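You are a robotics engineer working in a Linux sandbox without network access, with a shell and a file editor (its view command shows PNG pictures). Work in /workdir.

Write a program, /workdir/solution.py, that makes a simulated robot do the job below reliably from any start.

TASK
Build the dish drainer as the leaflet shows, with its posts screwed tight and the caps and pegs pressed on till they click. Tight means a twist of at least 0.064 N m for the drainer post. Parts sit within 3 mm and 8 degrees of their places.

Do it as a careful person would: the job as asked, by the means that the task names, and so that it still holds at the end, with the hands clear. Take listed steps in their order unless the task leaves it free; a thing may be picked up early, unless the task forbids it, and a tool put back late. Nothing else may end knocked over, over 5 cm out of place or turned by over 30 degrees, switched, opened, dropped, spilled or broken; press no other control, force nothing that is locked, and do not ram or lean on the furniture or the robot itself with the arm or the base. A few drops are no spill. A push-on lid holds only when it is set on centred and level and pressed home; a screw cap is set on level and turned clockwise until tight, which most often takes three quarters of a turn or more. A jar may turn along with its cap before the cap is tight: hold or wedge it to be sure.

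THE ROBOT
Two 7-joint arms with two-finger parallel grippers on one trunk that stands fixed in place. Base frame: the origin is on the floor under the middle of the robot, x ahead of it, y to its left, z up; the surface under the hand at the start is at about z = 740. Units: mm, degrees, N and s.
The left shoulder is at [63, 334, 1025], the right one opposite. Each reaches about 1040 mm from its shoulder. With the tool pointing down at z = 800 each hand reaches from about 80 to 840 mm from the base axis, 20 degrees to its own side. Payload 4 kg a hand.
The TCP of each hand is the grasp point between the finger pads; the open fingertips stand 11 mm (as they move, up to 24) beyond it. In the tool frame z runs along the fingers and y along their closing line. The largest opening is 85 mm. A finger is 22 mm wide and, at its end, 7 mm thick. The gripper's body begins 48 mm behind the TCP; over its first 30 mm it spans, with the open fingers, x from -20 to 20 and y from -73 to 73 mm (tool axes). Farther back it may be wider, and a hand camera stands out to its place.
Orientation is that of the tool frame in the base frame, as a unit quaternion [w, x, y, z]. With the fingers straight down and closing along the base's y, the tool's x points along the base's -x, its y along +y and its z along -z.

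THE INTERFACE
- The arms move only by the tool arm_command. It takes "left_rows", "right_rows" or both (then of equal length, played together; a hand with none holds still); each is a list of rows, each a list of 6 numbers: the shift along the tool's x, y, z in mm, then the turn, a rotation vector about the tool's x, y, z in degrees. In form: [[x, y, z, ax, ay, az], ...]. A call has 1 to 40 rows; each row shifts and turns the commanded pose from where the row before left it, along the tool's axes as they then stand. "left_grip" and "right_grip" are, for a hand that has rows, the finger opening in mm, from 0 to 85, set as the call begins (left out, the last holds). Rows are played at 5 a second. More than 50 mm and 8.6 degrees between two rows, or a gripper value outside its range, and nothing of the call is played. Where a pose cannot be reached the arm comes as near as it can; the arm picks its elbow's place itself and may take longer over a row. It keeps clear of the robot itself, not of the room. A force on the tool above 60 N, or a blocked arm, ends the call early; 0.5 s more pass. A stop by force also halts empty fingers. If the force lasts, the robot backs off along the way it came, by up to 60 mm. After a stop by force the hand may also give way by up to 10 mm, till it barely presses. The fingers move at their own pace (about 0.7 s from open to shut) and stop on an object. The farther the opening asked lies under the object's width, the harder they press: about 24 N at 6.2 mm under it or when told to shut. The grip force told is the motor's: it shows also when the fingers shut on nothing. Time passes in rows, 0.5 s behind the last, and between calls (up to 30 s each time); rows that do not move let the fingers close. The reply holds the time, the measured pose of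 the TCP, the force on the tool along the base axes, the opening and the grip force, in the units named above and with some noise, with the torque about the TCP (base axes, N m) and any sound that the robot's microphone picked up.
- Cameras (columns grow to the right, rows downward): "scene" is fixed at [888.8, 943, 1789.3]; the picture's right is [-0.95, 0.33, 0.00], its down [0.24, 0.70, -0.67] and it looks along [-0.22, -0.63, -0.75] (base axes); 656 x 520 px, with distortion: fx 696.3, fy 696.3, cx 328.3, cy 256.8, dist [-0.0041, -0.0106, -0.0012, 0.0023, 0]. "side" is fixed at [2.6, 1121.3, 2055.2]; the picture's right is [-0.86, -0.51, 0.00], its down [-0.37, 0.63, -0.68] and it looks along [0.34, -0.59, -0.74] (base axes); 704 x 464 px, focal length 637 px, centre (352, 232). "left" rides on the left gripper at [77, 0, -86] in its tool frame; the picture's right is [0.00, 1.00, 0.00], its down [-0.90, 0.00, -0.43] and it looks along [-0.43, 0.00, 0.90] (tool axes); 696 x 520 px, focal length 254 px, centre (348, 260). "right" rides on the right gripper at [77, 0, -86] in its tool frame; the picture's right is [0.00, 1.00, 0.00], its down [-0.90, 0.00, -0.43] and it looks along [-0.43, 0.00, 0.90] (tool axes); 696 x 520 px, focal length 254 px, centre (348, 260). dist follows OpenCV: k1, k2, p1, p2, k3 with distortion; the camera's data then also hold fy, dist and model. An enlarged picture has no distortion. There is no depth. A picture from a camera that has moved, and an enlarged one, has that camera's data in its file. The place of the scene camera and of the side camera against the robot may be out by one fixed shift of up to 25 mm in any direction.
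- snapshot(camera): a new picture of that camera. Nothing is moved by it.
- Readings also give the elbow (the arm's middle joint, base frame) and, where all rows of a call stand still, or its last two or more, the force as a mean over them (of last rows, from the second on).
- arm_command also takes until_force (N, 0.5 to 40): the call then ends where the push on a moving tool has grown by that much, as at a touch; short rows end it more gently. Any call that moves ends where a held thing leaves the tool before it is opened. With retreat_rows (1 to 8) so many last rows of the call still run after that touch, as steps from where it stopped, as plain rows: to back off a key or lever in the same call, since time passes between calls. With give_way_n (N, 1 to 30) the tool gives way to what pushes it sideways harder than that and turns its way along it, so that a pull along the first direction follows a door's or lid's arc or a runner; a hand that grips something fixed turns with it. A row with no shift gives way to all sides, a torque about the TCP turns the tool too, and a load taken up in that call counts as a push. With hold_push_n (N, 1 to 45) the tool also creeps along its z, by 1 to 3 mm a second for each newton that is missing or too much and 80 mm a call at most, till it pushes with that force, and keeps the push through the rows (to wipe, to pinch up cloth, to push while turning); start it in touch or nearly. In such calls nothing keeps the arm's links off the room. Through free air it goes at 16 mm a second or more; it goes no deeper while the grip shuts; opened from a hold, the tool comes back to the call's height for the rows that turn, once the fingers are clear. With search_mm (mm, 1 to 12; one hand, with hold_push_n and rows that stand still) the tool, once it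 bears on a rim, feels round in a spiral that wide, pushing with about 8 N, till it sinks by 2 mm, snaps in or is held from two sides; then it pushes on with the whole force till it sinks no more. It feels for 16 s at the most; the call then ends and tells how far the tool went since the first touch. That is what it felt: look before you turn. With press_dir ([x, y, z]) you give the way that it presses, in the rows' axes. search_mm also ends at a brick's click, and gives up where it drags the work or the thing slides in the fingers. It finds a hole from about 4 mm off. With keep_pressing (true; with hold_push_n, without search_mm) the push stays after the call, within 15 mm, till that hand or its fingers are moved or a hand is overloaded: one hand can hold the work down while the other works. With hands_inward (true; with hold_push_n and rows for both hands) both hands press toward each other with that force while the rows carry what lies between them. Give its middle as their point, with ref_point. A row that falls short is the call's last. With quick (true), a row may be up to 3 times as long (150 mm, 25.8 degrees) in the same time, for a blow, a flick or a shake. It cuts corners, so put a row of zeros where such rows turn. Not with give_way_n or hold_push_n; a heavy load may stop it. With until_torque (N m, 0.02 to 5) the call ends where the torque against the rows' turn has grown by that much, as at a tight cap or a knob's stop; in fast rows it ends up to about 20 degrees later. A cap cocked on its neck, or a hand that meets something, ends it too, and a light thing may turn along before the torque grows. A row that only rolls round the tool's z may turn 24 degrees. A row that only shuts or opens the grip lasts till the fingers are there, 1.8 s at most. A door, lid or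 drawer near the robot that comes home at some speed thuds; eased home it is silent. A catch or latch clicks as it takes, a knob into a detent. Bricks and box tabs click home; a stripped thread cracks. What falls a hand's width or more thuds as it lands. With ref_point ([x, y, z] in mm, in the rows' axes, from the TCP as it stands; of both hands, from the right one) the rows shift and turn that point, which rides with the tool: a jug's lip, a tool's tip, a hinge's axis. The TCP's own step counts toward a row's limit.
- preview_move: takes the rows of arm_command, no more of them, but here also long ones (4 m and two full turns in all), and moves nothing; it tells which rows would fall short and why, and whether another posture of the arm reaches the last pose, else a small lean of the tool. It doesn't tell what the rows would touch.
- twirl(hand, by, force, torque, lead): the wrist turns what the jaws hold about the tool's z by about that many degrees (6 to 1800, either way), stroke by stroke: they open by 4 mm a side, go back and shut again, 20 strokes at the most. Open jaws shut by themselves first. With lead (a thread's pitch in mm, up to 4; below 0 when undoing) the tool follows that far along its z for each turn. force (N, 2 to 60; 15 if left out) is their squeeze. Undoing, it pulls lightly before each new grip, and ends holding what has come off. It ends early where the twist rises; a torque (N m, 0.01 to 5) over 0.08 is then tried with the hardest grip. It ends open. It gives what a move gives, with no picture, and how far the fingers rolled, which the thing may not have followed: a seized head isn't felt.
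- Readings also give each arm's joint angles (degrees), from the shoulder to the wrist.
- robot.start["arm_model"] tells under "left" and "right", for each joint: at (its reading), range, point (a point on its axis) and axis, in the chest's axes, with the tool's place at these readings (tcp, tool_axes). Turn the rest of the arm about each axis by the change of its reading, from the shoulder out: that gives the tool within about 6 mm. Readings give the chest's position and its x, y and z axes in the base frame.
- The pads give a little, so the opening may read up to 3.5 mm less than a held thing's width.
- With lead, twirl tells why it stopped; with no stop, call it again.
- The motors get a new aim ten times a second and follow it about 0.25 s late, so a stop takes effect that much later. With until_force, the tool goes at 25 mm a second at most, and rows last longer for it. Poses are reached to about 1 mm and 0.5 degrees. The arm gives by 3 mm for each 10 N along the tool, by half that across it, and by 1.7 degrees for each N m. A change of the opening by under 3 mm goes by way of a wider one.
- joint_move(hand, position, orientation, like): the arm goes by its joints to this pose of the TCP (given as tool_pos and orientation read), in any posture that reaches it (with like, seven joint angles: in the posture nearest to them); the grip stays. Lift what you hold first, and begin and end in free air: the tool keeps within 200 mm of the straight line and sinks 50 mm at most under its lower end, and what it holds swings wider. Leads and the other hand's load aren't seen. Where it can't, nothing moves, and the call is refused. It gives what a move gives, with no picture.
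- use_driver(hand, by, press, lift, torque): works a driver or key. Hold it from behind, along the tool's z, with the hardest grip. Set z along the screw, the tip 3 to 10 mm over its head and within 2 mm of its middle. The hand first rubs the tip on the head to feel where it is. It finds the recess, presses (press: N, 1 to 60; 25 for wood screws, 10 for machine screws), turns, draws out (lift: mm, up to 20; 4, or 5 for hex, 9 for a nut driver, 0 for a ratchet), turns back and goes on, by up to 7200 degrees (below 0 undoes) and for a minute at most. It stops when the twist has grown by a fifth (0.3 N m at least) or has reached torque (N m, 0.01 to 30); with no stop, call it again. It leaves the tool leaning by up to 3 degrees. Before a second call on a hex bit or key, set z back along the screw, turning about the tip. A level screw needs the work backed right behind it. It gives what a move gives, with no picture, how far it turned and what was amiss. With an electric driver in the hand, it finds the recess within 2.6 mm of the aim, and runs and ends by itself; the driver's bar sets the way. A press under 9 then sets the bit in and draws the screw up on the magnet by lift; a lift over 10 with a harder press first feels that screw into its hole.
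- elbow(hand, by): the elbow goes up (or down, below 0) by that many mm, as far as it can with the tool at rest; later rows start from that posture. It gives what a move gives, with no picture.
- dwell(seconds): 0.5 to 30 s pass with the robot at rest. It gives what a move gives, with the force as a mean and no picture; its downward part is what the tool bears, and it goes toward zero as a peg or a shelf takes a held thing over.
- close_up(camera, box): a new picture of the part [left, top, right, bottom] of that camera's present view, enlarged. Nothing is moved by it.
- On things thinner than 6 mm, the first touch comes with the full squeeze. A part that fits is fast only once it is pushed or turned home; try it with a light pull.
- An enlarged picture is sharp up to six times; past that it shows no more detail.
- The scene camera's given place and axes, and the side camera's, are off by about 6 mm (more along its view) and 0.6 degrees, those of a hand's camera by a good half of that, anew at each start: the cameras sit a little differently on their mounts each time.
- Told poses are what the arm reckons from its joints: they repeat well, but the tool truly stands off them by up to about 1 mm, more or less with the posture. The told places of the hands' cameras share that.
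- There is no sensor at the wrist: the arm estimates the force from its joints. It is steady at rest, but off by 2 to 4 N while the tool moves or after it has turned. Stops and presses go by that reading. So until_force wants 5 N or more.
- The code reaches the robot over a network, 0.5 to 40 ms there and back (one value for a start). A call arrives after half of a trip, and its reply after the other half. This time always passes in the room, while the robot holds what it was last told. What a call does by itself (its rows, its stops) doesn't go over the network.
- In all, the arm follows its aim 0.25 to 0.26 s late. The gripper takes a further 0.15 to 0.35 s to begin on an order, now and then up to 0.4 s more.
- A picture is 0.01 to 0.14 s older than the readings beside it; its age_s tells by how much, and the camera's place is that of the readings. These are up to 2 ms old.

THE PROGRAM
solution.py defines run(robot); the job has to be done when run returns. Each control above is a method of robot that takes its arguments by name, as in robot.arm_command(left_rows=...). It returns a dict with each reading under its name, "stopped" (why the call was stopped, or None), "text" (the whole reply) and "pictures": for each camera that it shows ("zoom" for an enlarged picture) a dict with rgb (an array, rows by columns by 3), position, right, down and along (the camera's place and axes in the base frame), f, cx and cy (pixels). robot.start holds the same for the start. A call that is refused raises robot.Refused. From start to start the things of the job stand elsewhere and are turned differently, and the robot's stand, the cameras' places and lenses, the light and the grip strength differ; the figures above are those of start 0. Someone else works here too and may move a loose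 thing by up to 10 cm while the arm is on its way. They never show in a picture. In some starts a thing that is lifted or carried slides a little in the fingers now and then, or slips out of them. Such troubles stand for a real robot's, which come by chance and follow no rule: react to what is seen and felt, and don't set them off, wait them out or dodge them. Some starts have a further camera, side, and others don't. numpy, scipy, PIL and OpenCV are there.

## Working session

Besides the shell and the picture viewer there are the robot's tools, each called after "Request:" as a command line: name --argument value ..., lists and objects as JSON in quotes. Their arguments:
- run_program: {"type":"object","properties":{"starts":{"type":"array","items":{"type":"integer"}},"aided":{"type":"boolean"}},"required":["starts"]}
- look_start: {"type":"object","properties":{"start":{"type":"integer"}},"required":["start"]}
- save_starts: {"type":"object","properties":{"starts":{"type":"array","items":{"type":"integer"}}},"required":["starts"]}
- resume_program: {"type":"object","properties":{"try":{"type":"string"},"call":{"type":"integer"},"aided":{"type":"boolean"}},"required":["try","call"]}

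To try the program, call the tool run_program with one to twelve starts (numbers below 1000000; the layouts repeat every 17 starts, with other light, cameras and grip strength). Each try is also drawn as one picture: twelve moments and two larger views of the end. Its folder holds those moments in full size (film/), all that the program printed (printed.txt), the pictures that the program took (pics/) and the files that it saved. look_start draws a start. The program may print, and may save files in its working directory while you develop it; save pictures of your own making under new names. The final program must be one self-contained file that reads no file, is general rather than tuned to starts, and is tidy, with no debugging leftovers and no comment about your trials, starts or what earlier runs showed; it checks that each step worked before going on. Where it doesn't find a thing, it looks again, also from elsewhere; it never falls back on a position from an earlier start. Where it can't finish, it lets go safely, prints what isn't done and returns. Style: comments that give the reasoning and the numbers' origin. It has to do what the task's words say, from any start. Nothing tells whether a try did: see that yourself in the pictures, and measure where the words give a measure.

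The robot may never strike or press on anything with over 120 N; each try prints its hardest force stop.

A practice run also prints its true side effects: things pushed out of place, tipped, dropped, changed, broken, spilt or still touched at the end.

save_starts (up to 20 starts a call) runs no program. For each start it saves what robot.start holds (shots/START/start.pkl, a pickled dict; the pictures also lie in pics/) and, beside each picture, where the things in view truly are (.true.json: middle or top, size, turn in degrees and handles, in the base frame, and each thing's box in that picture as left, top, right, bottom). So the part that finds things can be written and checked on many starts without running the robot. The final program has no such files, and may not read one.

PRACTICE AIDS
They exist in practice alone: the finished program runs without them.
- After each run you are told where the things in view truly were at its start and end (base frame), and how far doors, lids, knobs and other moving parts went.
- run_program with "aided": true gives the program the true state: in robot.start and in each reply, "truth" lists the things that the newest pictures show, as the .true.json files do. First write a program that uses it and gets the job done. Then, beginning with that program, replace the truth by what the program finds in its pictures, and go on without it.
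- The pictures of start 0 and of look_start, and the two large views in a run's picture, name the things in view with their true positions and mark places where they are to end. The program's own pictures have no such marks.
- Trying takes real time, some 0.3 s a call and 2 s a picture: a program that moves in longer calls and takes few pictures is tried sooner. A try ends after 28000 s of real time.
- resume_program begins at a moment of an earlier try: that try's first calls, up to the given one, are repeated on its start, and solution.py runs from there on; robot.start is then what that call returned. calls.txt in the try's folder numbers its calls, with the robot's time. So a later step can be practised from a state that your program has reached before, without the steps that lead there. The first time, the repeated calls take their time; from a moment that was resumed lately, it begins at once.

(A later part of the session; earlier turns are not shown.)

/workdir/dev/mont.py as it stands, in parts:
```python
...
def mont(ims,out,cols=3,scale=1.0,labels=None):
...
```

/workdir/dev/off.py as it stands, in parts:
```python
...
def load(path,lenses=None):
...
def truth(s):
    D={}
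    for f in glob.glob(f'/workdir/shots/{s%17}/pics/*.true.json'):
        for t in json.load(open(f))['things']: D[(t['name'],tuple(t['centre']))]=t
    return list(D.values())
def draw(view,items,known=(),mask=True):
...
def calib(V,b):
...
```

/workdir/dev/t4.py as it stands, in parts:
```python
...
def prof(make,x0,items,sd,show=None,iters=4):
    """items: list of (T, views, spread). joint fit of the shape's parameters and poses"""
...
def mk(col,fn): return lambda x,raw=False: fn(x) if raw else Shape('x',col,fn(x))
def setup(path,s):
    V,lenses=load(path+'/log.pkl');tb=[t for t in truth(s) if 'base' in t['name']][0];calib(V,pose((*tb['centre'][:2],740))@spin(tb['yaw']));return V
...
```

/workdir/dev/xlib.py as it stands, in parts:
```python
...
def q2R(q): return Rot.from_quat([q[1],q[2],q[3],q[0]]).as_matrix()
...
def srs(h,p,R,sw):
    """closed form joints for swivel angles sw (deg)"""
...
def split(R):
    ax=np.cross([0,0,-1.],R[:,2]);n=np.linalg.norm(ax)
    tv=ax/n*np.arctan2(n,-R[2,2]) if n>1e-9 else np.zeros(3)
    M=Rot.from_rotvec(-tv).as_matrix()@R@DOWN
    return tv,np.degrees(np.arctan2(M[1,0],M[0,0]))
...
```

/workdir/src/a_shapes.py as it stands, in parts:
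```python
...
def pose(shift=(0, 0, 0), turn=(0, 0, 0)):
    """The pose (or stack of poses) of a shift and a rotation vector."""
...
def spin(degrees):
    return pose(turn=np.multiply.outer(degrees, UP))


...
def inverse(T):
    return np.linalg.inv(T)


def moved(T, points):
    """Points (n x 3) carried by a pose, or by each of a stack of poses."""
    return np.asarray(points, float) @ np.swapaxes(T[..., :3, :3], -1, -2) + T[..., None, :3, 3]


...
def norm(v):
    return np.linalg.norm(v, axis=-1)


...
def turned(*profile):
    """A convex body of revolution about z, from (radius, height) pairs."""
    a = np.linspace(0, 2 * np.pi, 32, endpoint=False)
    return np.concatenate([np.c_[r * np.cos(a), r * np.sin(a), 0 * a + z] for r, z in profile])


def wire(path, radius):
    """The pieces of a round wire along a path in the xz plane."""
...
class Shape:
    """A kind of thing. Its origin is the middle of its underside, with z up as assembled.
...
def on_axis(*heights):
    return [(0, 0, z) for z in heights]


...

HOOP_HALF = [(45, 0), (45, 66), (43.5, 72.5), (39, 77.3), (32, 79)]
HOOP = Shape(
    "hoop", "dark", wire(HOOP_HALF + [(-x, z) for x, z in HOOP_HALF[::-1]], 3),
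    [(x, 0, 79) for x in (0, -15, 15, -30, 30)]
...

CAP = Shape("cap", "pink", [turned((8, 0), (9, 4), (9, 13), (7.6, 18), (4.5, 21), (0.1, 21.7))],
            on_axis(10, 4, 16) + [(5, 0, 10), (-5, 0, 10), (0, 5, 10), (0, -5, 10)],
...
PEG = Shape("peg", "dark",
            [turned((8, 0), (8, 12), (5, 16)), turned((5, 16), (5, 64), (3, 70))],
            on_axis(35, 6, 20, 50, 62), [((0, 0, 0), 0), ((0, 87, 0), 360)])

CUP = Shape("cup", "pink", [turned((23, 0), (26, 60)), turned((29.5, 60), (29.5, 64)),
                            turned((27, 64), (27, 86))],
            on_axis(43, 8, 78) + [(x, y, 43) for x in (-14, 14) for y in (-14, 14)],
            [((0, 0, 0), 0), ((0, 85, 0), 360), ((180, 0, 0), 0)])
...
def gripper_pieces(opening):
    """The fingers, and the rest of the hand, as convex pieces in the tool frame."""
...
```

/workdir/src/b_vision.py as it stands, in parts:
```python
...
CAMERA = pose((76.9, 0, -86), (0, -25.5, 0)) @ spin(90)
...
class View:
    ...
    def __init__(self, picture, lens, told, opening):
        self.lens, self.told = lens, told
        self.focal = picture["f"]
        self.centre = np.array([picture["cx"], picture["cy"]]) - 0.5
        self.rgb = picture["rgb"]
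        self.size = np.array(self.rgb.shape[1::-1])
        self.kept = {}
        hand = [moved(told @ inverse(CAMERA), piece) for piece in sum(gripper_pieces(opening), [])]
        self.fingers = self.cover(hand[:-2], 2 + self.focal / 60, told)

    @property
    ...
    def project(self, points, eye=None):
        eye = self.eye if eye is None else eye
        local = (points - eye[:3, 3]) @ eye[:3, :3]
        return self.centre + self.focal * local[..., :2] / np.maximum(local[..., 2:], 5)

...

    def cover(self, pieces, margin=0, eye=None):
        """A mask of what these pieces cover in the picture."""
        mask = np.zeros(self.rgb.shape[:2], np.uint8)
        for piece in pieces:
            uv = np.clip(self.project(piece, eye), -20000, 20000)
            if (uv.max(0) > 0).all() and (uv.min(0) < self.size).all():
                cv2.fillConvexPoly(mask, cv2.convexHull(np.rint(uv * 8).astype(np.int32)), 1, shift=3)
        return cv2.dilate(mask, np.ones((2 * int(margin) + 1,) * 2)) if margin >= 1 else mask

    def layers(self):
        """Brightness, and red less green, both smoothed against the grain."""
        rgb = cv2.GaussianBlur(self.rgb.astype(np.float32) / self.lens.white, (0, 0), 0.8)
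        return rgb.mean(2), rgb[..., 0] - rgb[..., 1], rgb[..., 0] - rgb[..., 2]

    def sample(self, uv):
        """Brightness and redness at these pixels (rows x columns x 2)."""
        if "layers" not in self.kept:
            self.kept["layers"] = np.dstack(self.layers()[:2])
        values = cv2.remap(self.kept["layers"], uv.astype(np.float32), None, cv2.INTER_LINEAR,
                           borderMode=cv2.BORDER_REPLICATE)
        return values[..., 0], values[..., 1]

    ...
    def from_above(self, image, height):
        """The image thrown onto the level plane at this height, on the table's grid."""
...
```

View /workdir/tmp/a.png

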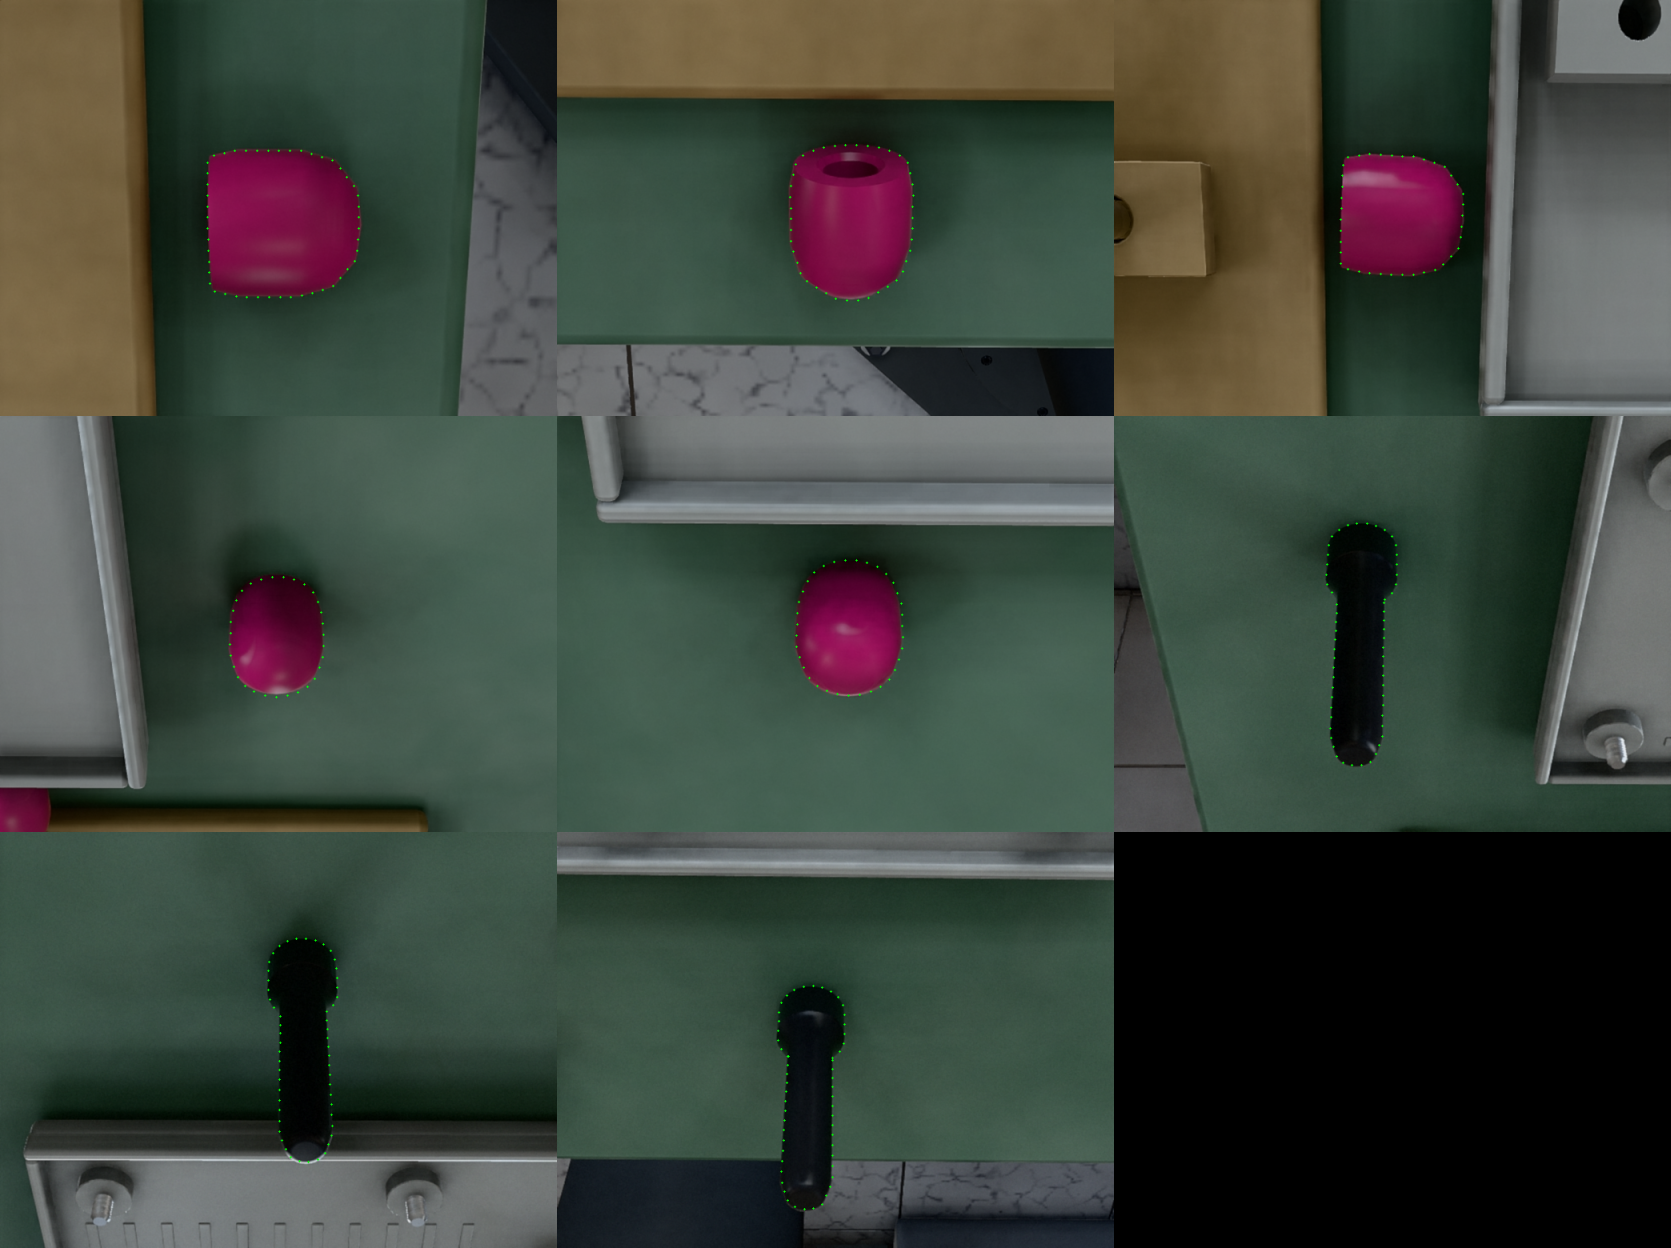

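```bash
cd /workdir && python3 - <<'E'
p='src/a_shapes.py';s=open(p).read()
s=s.replace("turned((8, 0), (9, 4), (9, 13), (7.6, 18), (4.5, 21), (0.1, 21.7))","turned((9, 0), (9.8, 4), (9.8, 13.2), (8.5, 18.2), (4.8, 21.8))")
s=s.replace("[turned((8, 0), (8, 12), (5, 16)), turned((5, 16), (5, 64), (3, 70))]","[turned((9.4, 0), (9.4, 12), (6, 16)), turned((6.1, 16), (6.1, 65.2), (4.5, 70.7))]")
open(p,'w').write(s)
E
cat > dev/t5.py <<'E'
exec(open('/workdir/dev/t4.py').read().split("if __name__")[0])
for t in truth(11): print(t['name'],t['centre'],t['yaw'],t['tilt'])
V4,lenses=load('runs/004_start11/log.pkl');calib(V4,pose((524,-18,740))@spin(-93))
V3,_=load('runs/003_start11/log.pkl',lenses);V5,_=load('runs/005_start11/log.pkl',lenses)
T=truth(11);ims=[];up=(3,3,.2,.2,.2,.01)
H=[pose((*t['centre'][:2],748)) for t in T if 'hoop' in t['name']]
def hoop(x):
    h=[(45,0),(45,x[0]),(x[1],x[2]),(x[3],x[4]),(x[5],x[6])];return wire(h+[(-a,z) for a,z in h[::-1]],x[7])
ims+=prof(mk('dark',hoop),[66,43.5,72.5,39,77.3,32,79,3],[(H[k],[V4[7],V4[8],V4[9]],(2,2,.2,1,1,1)) for k in (2,)],2)
P=[pose((*t['centre'][:2],748)) for t in T if 'post' in t['name']]
ims+=prof(mk('dark',lambda x:[turned((x[0],0),(x[0],x[1]))]),[7,114],[(P[k],[V4[10],V3[10]],(2,2,.2,1,1,.01)) for k in (1,)],2)
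c=[t for t in T if 'cup' in t['name']][0]
ims.append(draw(V3[18],[(CUP,fit(CUP,pose((*c['centre'][:2],740)),[V3[18]],up).pose)]))
mont(ims,'tmp/a.png',3,.9)
E
time python3 dev/t5.py 2>&1 | sed 's/np.float64//g; s/np.int64//g; s/array//g'
```

```text
drainer base [524.0, -18.0, 753.0] -93.0 0
plate hoop [505.0, 374.0, 789.0] -90.0 0
plate hoop [505.0, 332.0, 789.0] -90.0 0
plate hoop [505.0, 290.0, 789.0] -90.0 0
plate hoop [505.0, 248.0, 789.0] -90.0 0
plate hoop [505.0, 206.0, 789.0] -90.0 0
drainer shelf [489.0, -287.0, 767.0] -85.0 0
cutlery cup [762.0, -353.0, 783.0] -12.0 0
drainer post [625.0, 372.0, 812.0] -90.0 0
ball cap [331.0, 98.0, 751.0] 135.0 0
drainer post [625.0, 317.0, 812.0] -90.0 0
ball cap [582.0, 194.0, 759.0] 176.0 0
drainer post [625.0, 262.0, 812.0] -90.0 0
ball cap [386.0, 352.0, 759.0] 146.0 0
drainer post [625.0, 207.0, 812.0] -90.0 0
ball cap [371.0, -61.0, 751.0] 92.0 0
x [63.29 42.14 71.35 37.9  75.52 31.11 79.29  2.71] med 0.067 [([505.43, 289.77, 746.72])]
x [  6.88 109.36] med 0.103 [([625.26, 318.02, 747.99])]
real	0m4.019s
user	0m3.998s
sys	0m0.181s
```

View /workdir/tmp/a.png

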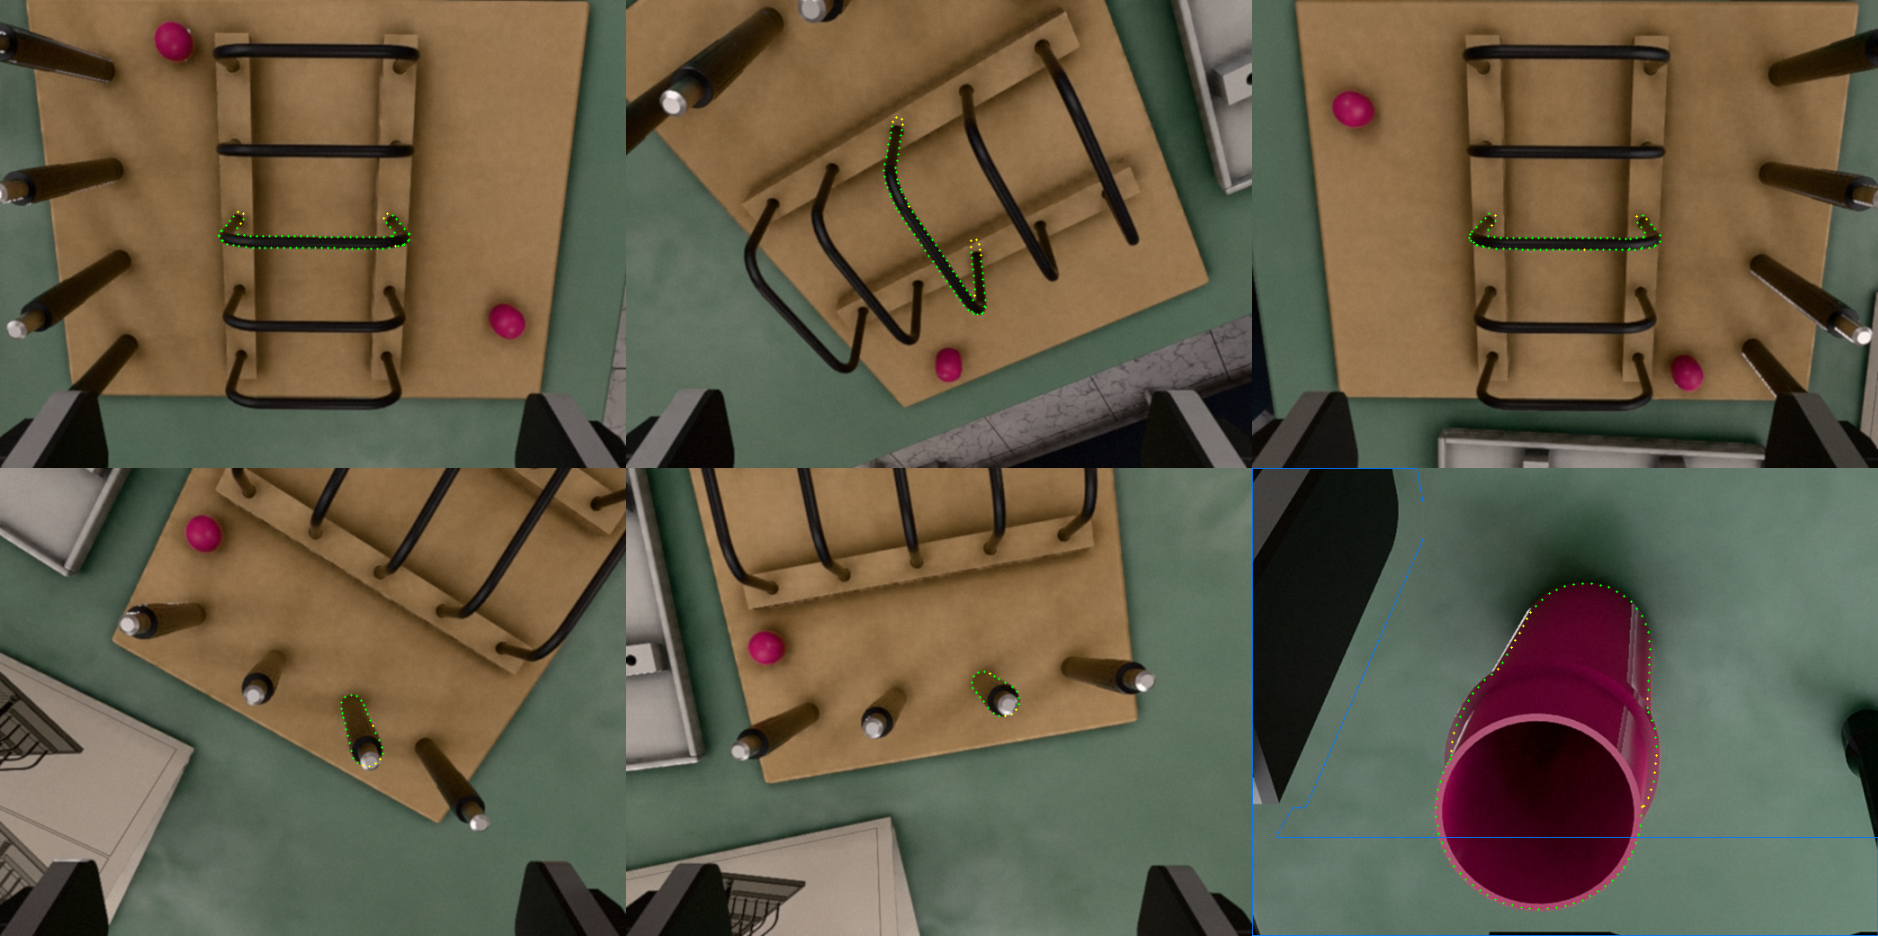

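```bash
cd /workdir && python3 - <<'E'
p='src/a_shapes.py';s=open(p).read()
s=s.replace("HOOP_HALF = [(45, 0), (45, 66), (43.5, 72.5), (39, 77.3), (32, 79)]","HOOP_HALF = [(45, 0), (45, 64), (42.7, 71.5), (38, 76.4), (30.5, 79)]")
s=s.replace("HOOP_HALF[::-1]], 3),","HOOP_HALF[::-1]], 2.85),")
open(p,'w').write(s)
p='src/b_vision.py';s=open(p).read()
s=s.replace('''        self.kept = {}
        hand = [moved(told @ inverse(CAMERA), piece) for piece in sum(gripper_pieces(opening), [])]
        self.fingers = self.cover(hand[:-2], 2 + self.focal / 60, told)
''','''        self.smooth = np.dstack(self.layers()[:2])
        self.hand_pieces = [moved(told @ inverse(CAMERA), piece)
                            for piece in sum(gripper_pieces(opening), [])[:-2]]

    @property
    def fingers(self):
        return self.cover(self.hand_pieces, 1 + self.focal / 100)
''')
s=s.replace('''        if "layers" not in self.kept:
            self.kept["layers"] = np.dstack(self.layers()[:2])
        values = cv2.remap(self.kept["layers"],''','''        values = cv2.remap(self.smooth,''')
s=s.replace("def cover(self, pieces, margin=0, eye=None):","def cover(self, pieces, margin=0):").replace("self.project(piece, eye), -20000","self.project(piece), -20000")
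open(p,'w').write(s)
E
cat > dev/t6.py <<'E'
exec(open('/workdir/dev/t4.py').read().split("if __name__")[0])
up=(2,2,.2,.2,.2,.01);items=[]
V4,lenses=load('runs/004_start11/log.pkl');calib(V4,pose((524,-18,740))@spin(-93))
V3,_=load('runs/003_start11/log.pkl',lenses)
items.append((pose((762,-353,740)),[V3[18]],up))
for s,ks in ((16,(3,10)),(0,(10,11,6)),(4,(3,10))):
    V=setup(f'runs/011_start{s}',s);c=[t for t in truth(s) if 'cup' in t['name']][0];print(c)
    items.append((pose((*c['centre'][:2],c['foot_top_z'][0])),[V[k] for k in ks],up))
ims=prof(mk('pink',lambda x:[turned((x[0],0),(x[1],x[2])),turned((x[3],x[2]),(x[3],x[4])),turned((x[5],x[4]),(x[6],x[7]))]),[23,26,60,29.5,64,27,27,86],items,4)
out=[ims[0]]
for im,(T,v) in zip(ims[1:],[(T,v) for T,vs,_ in items[1:] for v in vs]):
    u=v.project(T[:3,3]+(0,0,43));out.append(cv2.resize(cv2.getRectSubPix(im,(174,130),tuple(u)),None,fx=4,fy=4))
mont(out,'tmp/a.png',4,.7)
E
time python3 dev/t6.py 2>&1 | sed 's/np.float64//g; s/np.int64//g; s/array//g'
```

```text
{'name': 'cutlery cup', 'centre': [778.0, -449.0, 783.0], 'size': [59.0, 59.0, 86.0], 'yaw': 123.0, 'tilt': 0, 'foot_top_z': [740.0, 826.0]}
{'name': 'cutlery cup', 'centre': [406.0, -243.0, 783.0], 'size': [59.0, 59.0, 86.0], 'yaw': 153.0, 'tilt': 0, 'foot_top_z': [740.0, 826.0]}
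{'name': 'cutlery cup', 'centre': [528.0, -487.0, 791.0], 'size': [59.0, 59.0, 86.0], 'yaw': 126.0, 'tilt': 0, 'foot_top_z': [748.0, 834.0]}
x [23.42 27.86 60.33 30.17 64.77 28.02 27.28 85.61] med 0.157 [([ 763.23, -352.87,  740.83]), ([ 780.  , -449.88,  740.12]), ([ 406.95, -242.93,  740.56]), ([ 527.93, -486.67,  748.1 ])]
real	0m8.343s
user	0m9.269s
sys	0m0.340s
```

View /workdir/tmp/a.png

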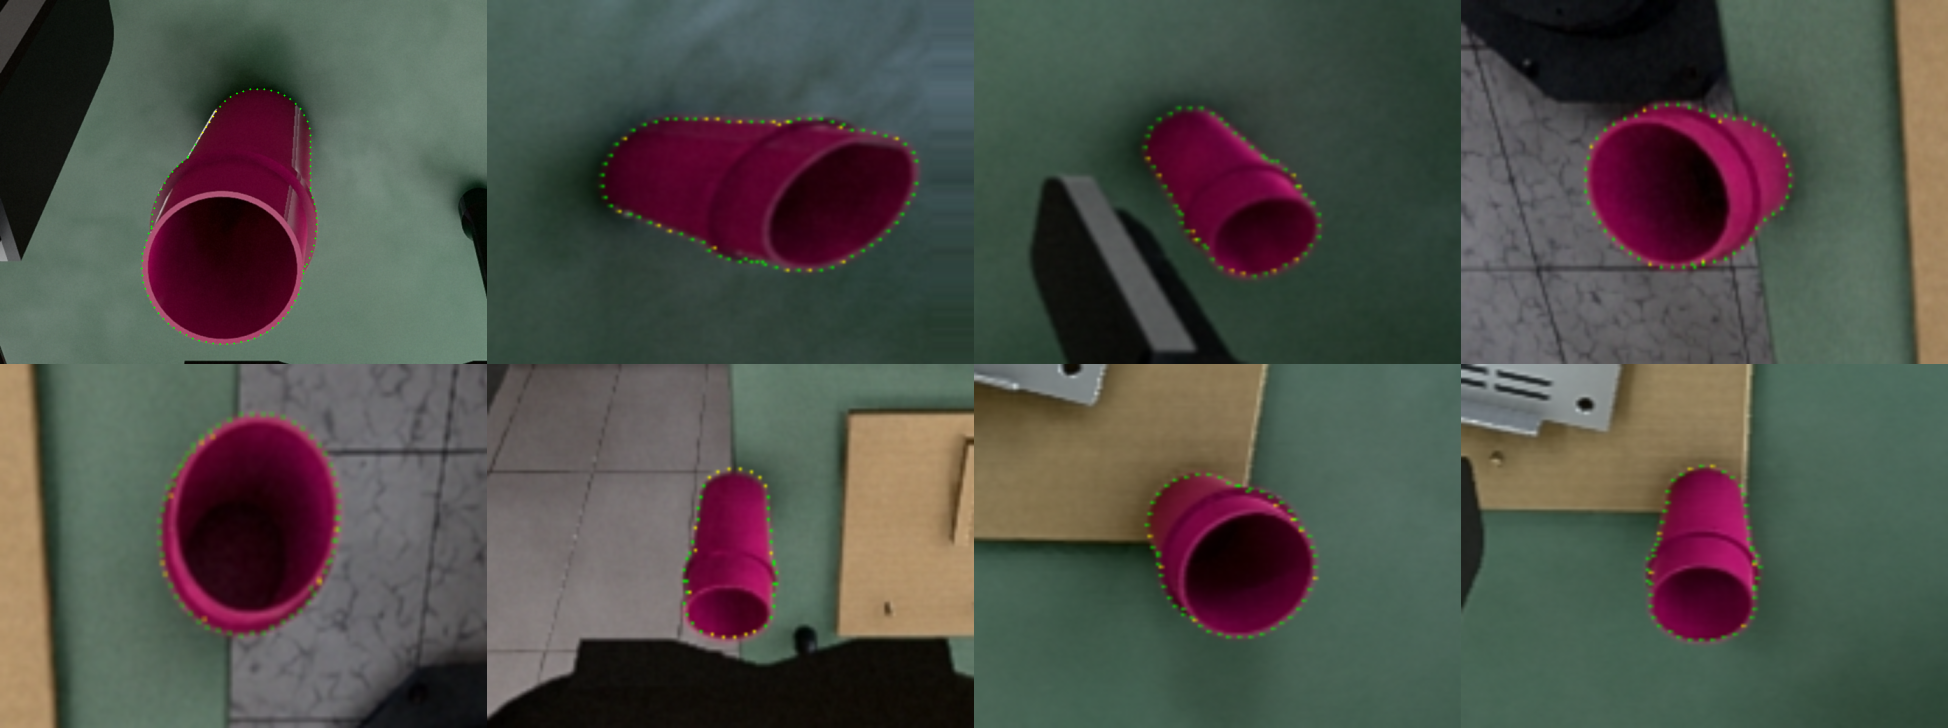

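```bash
cd /workdir && python3 - <<'E'
p='src/a_shapes.py';s=open(p).read()
a=s.index('CUP = Shape');b=s.index('            on_axis(43, 8')
s=s[:a]+'''CUP = Shape("cup", "pink", [turned((23, 0), (27, 61)), turned((30, 61), (30, 65)),
                            turned((27.2, 65), (27.2, 86))],
'''+s[b:]
open(p,'w').write(s)
E
cat > dev/t7.py <<'E'
exec(open('/workdir/dev/t4.py').read().split("if __name__")[0])
ims=[]
for s in (16,0,7):
    V=setup(f'runs/011_start{s}',s)
    acc=0;n=0
    for v in V:
        if v and v.tag!='cal':
            val=v.from_above(1-v.fingers.astype(np.float32),741);val*=v.from_above(np.ones((520,696),np.float32),741)>.99
            acc=acc+np.dstack([v.from_above(v.rgb[...,k].astype(np.float32),741) for k in range(3)])*val[...,None];n=n+val[...,None]
    im=(acc/(n+1e-3)).clip(0,255).astype(np.uint8)
    for x in range(200,1200,100): im[int((x-60)/2),::6]=(255,255,0)
    for y in range(-800,900,100): im[::6,int((y+860)/2)]=(255,255,0)
    ims.append(im)
L=pickle.load(open('runs/011_start7/log.pkl','rb'));ims.append(L[2][2]['rgb'])
mont(ims,'tmp/a.png',2,1.1)
E
time python3 dev/t7.py 2>&1 | sed 's/np.float64//g; s/np.int64//g; s/array//g'
```

```text
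real	0m2.702s
user	0m2.880s
sys	0m0.164s
```

View /workdir/tmp/a.png

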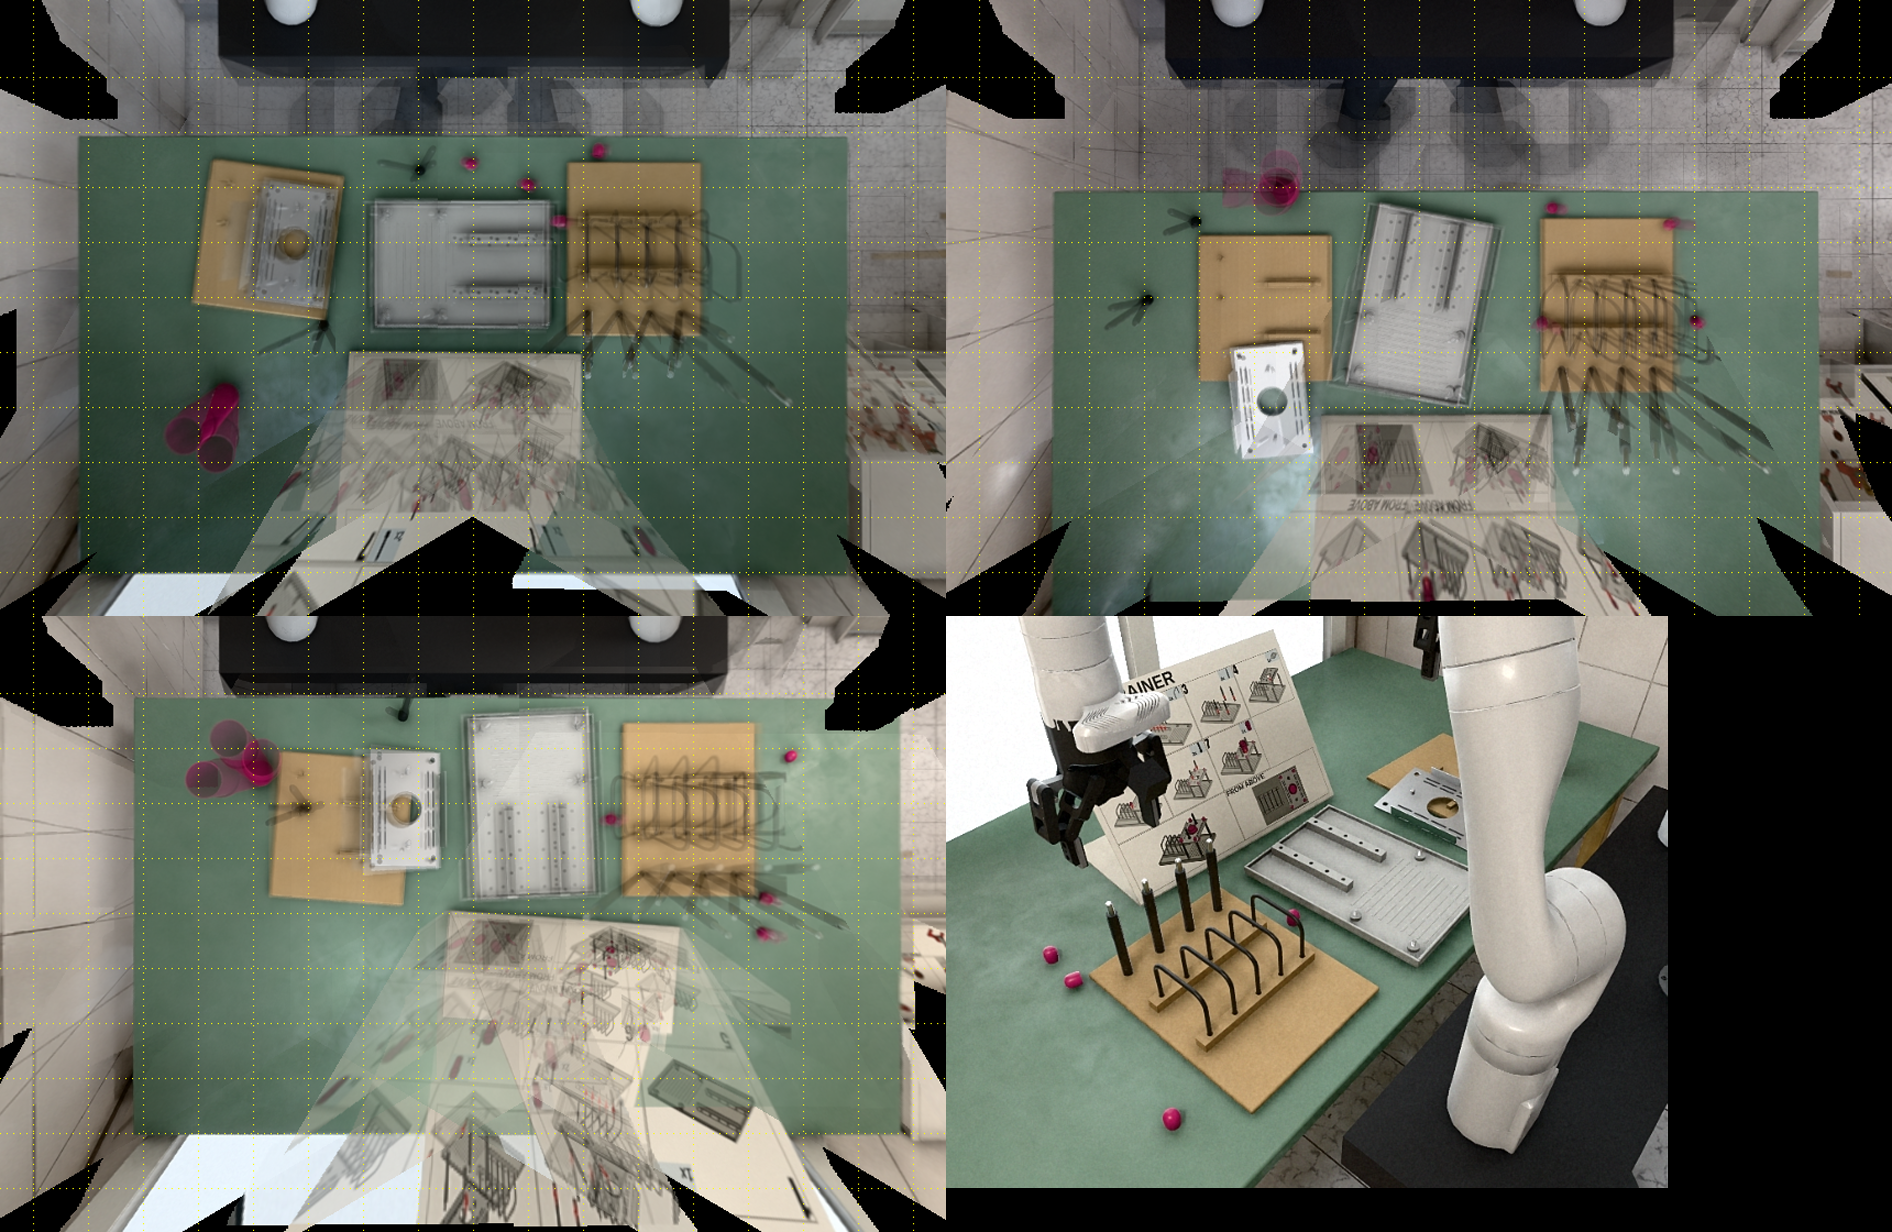

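```bash
cd /workdir && cat > dev/t8.py <<'E'
exec(open('/workdir/dev/t4.py').read().split("if __name__")[0])
ims=[]
for s in (16,0,7,10):
    V=setup(f'runs/011_start{s}',s)
    row=[]
    for v in (V[1],V[3]):
        im=np.dstack([v.rgb[...,k] for k in range(3)]).copy()
        for y,c in ((-700,(255,0,0)),(-800,(255,255,0)),(-900,(0,255,0)),(-1000,(0,255,255))):
            for u in v.project(np.array([(x,y,0.) for x in range(-600,600,30)])): cv2.circle(im,tuple(int(a) for a in u),1,c,-1)
        ims.append(im[:360])
mont(ims,'tmp/a.png',2,1.)
E
time python3 dev/t8.py
```

```text
real	0m2.715s
user	0m2.791s
sys	0m0.083s
```

View /workdir/tmp/a.png

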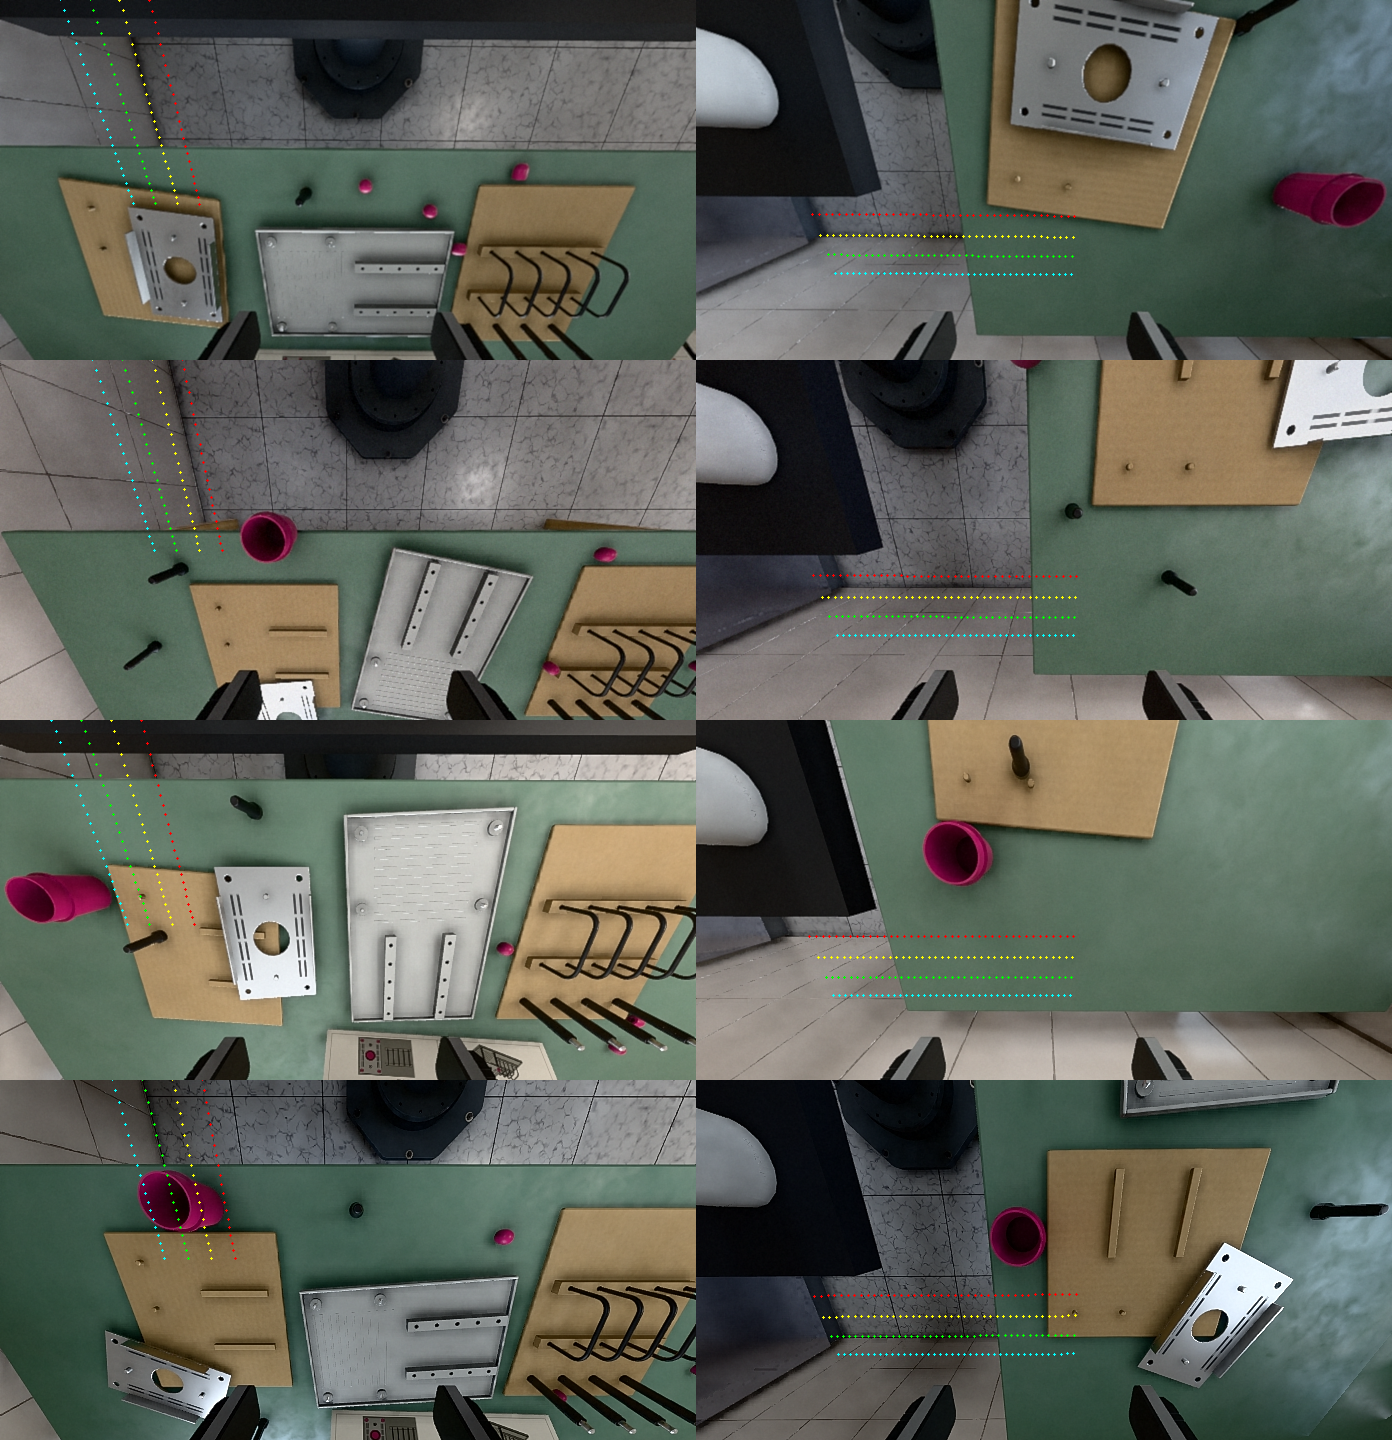

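```bash
cd /workdir && cat > dev/t9.py <<'E'
import pickle,numpy as np
exec(open('dev/xlib.py').read())
for path in ['runs/012_start16','runs/004_start11']+[f'runs/011_start{s}' for s in (0,7,10)]:
  L=pickle.load(open(path+'/log.pkl','rb'));print(path)
  for tag,h,p,r in L:
    if h=='scene': continue
    sg=1 if h=='left' else -1
    P=np.array(r[h+'_tool_pos']);R=q2R(r[h+'_orientation']);S=np.array([60,330*sg,1025.]);W=P-309.5*R[:,2];u=(W-S)/np.linalg.norm(W-S)
    up=np.array([0,0,1.])-u[2]*u;up/=np.linalg.norm(up);side=np.cross(u,up);E=np.array(r[h+'_elbow'])-S
    q=srs(h,P,R,0)
    if path.startswith('runs/011') and h=='left': continue
    print('  ',h[0],'D%4.0f'%np.linalg.norm(W-S),'sw%5.0f'%np.degrees(np.arctan2(E@side,E@up)),'nom j6 j7',q[0,5:].round() if q is not None else None,'act',np.round(r[h+'_joint angles']),'Ey',round(E[1]+S[1]))
import json
d=pickle.load(open('shots/0/start.pkl','rb'));print([ (j['range']) for j in d['arm_model']['right']['joints']] if 'joints' in d['arm_model']['right'] else d['arm_model']['right'])
E
python3 dev/t9.py
```

```text
runs/012_start16
   l D 614 sw   17 nom j6 j7 [ 76. -98.] act [ 52.  38.  28.  68. -17.  78. -86.] Ey 128
   l D 729 sw   -8 nom j6 j7 [117.  -4.] act [ 30.  67.  -1.  15.   1. 117.  -4.] Ey 141
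   l D 579 sw  -37 nom j6 j7 [63. 90.] act [  6.  49. -48.  76.  36.  71.  64.] Ey 304
   l D 316 sw  -18 nom j6 j7 [35. 84.] act [-34.  21. -49. 131.  26.  38.  56.] Ey 417
   l D 327 sw   -3 nom j6 j7 [ 31. -21.] act [ 16.  19.  -5. 130.   4.  32. -24.] Ey 297
   l D 416 sw   -4 nom j6 j7 [ 49. -28.] act [ 21.  18.  -9. 113.   3.  50. -32.] Ey 289
   l D 571 sw  -20 nom j6 j7 [79. 31.] act [ 39.  46. -26.  78.  30.  84.  19.] Ey 148
   l D 557 sw   -8 nom j6 j7 [ 74. -22.] act [ 20.  42. -10.  82.  -3.  74. -27.] Ey 240
   r D 671 sw  -35 nom j6 j7 [ 85. -97.] act [ 63.  50.  46.  50. -34.  90. -80.] Ey -45
   r D 734 sw  -12 nom j6 j7 [116. -48.] act [ 44.  68.  34.   6. -33. 117. -46.] Ey -64
   r D 641 sw   54 nom j6 j7 [73. 90.] act [ 17.  61. -62.  58.  50.  85.  63.] Ey -229
   r D 563 sw   15 nom j6 j7 [81. 31.] act [ 42.  41. -20.  80.  25.  84.  22.] Ey -147
   r D 336 sw   22 nom j6 j7 [ 35. 111.] act [  2.  20. -63. 126.  46.  46.  84.] Ey -334
   r D 551 sw   14 nom j6 j7 [ 73. -23.] act [ 14.  38. -20.  83.   4.  73. -33.] Ey -272
   r D 724 sw    9 nom j6 j7 [118.  -7.] act [  6.  65.  -4.  20.   0. 118.  -8.] Ey -296
   r D 728 sw   19 nom j6 j7 [118.  -8.] act [  2.  67. -13.  16.   8. 118. -10.] Ey -321
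   r D 691 sw   15 nom j6 j7 [106.  -1.] act [ -3.  65. -13.  40.   9. 106.  -5.] Ey -355
   r D 518 sw   13 nom j6 j7 [67. 45.] act [ 19.  42. -17.  91.  38.  72.  36.] Ey -244
runs/004_start11
   l D 606 sw   -2 nom j6 j7 [ 71. 120.] act [ 29.  39.  -0.  70.   1.  71. 120.] Ey 206
   l D 573 sw   -1 nom j6 j7 [67. 50.] act [30. 34.  2. 78. -1. 67. 51.] Ey 214
   l D 566 sw   -1 nom j6 j7 [ 66. -23.] act [ 33.  33.   0.  80.   0.  66. -23.] Ey 208
   l D 593 sw   -0 nom j6 j7 [ 69. -95.] act [ 36.  37.   2.  73.  -1.  70. -94.] Ey 184
   l D 617 sw    0 nom j6 j7 [  73. -154.] act [  35.   41.    3.   67.   -2.   73. -152.] Ey 178
   l D 598 sw   -4 nom j6 j7 [ 73. 112.] act [ 12.  42.  -4.  72. -18.  72. 111.] Ey 275
   l D 609 sw   -0 nom j6 j7 [  75. -115.] act [  50.   43.    2.   69.   18.   75. -114.] Ey 112
   l D 525 sw   -1 nom j6 j7 [69. 96.] act [ -3.  21.  -0.  90. -10.  69.  96.] Ey 344
   l D 613 sw   -1 nom j6 j7 [86. 20.] act [10. 36.  0. 68.  3. 86. 20.] Ey 292
   l D 535 sw   -0 nom j6 j7 [  72. -106.] act [  14.   23.    2.   88.    9.   72. -105.] Ey 295
   l D 683 sw   -4 nom j6 j7 [ 98. 149.] act [  0.  47.  -2.  44.  -3.  98. 148.] Ey 335
   r D 632 sw    1 nom j6 j7 [  77. -155.] act [  35.   41.    2.   62.   -1.   77. -154.] Ey -174
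   r D 600 sw    2 nom j6 j7 [ 72. -66.] act [ 36.  36.   0.  71.  -0.  73. -66.] Ey -188
   r D 587 sw    3 nom j6 j7 [71. 28.] act [31. 34. -2. 75.  1. 71. 27.] Ey -212
   r D 620 sw    3 nom j6 j7 [ 75. 119.] act [ 30.  39.  -1.  66.   1.  75. 118.] Ey -200
   r D 703 sw    0 nom j6 j7 [ 102. -135.] act [  47.   58.    3.   35.   12.  101. -134.] Ey -74
   r D 490 sw    2 nom j6 j7 [  59. -100.] act [   9.   23.   -1.   98.    0.   59. -100.] Ey -309
   r D 460 sw    2 nom j6 j7 [57. -6.] act [  5.  19.  -1. 104.   0.  57.  -6.] Ey -323
   r D 484 sw    1 nom j6 j7 [58. 88.] act [ 2. 22.  0. 99. -0. 58. 89.] Ey -331
   r D 587 sw   -0 nom j6 j7 [  84. -146.] act [  23.   42.    3.   75.   14.   83. -144.] Ey -227
   r D 564 sw    2 nom j6 j7 [ 79. 140.] act [-14.  39.  -1.  81. -18.  79. 139.] Ey -397
runs/011_start0
   r D 545 sw   17 nom j6 j7 [ 79. 153.] act [  0.  20. -38.  84.  12.  80. 142.] Ey -336
   r D 499 sw    5 nom j6 j7 [ 71. 111.] act [-30.  14. -11.  95.   3.  71. 108.] Ey -385
   r D 571 sw   10 nom j6 j7 [76. 84.] act [ -5.  26. -16.  79.   7.  76.  78.] Ey -351
   r D 524 sw  -53 nom j6 j7 [  72. -120.] act [ 80.  40.  89.  92. -39.  88. -79.] Ey -64
   r D 646 sw  -54 nom j6 j7 [ 81. -98.] act [ 70.  53.  69.  59. -48.  94. -70.] Ey -15
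   r D 734 sw   14 nom j6 j7 [118. -24.] act [ 38.  70.   1.   7.  -2. 118. -24.] Ey -93
   r D 610 sw   38 nom j6 j7 [67. 90.] act [ 16.  52. -46.  68.  36.  74.  67.] Ey -248
runs/011_start7
   r D 571 sw    2 nom j6 j7 [ 81. 134.] act [ 44.  20.  -2.  79.   1.  81. 134.] Ey -236
   r D 500 sw   -8 nom j6 j7 [ 71. 110.] act [  4.  14.  31.  96.  -8.  71. 119.] Ey -330
   r D 571 sw  -11 nom j6 j7 [76. 84.] act [ 22.  26.  25.  80. -11.  77.  94.] Ey -266
   r D 521 sw  -55 nom j6 j7 [  71. -120.] act [ 80.  41.  92.  93. -41.  89. -77.] Ey -56
   r D 665 sw  -57 nom j6 j7 [ 84. -97.] act [ 77.  55.  70.  52. -52.  97. -72.] Ey 8
   r D 734 sw  -23 nom j6 j7 [116. -42.] act [ 51.  68.  36.   9. -34. 116. -39.] Ey -29
   r D 631 sw   40 nom j6 j7 [70. 90.] act [ 27.  55. -47.  61.  38.  77.  68.] Ey -179
runs/011_start10
   r D 556 sw   36 nom j6 j7 [ 77. 166.] act [-23.  32. -63.  81.  29.  84. 140.] Ey -423
   r D 500 sw   16 nom j6 j7 [ 71. 110.] act [-52.  18. -41.  94.  12.  72.  98.] Ey -434
   r D 571 sw   24 nom j6 j7 [76. 85.] act [-18.  30. -40.  78.  19.  79.  68.] Ey -402
   r D 523 sw  -57 nom j6 j7 [  72. -119.] act [ 80.  42.  92.  92. -42.  90. -76.] Ey -51
   r D 678 sw  -59 nom j6 j7 [ 87. -97.] act [ 56.  58.  71.  48. -53.  99. -74.] Ey -40
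   r D 735 sw   22 nom j6 j7 [116. -48.] act [ 31.  70.  29.   2. -29. 118. -48.] Ey -132
   r D 643 sw   45 nom j6 j7 [73. 90.] act [  8.  58. -52.  57.  43.  81.  67.] Ey -288
{'at': [0.18, 19.96, -37.88, 84.37, 12.33, 79.77, 141.52], 'range': [[-175.0, 175.0], [-126.0, 126.0], [-175.0, 175.0], [2.0, 145.0], [-175.0, 175.0], [-117.0, 117.0], [-175.0, 175.0]], 'point': [[60.0, -330.0, -128.4], [60.0, -335.4, 0.0], [131.9, -341.5, 197.7], [200.0, -336.3, 396.8], [356.8, -203.4, 361.5], [438.2, -138.3, 342.8], [438.4, -138.0, 175.4]], 'axis': [[0.0, 0.0, 1.0], [-0.0031, 1.0, 0.0], [-0.3414, -0.0011, -0.9399], [-0.5796, 0.7875, 0.2097], [-0.7699, -0.6135, 0.1759], [-0.6233, 0.782, -0.0005], [-0.0017, -0.0006, 1.0]], 'slides': [False, False, False, False, False, False, False], 'tcp': [438.6, -137.9, 33.3], 'tool_axes': [[-1.0, -0.0014, -0.0017], [-0.0014, 1.0, 0.0006], [0.0017, 0.0006, -1.0]]}
```

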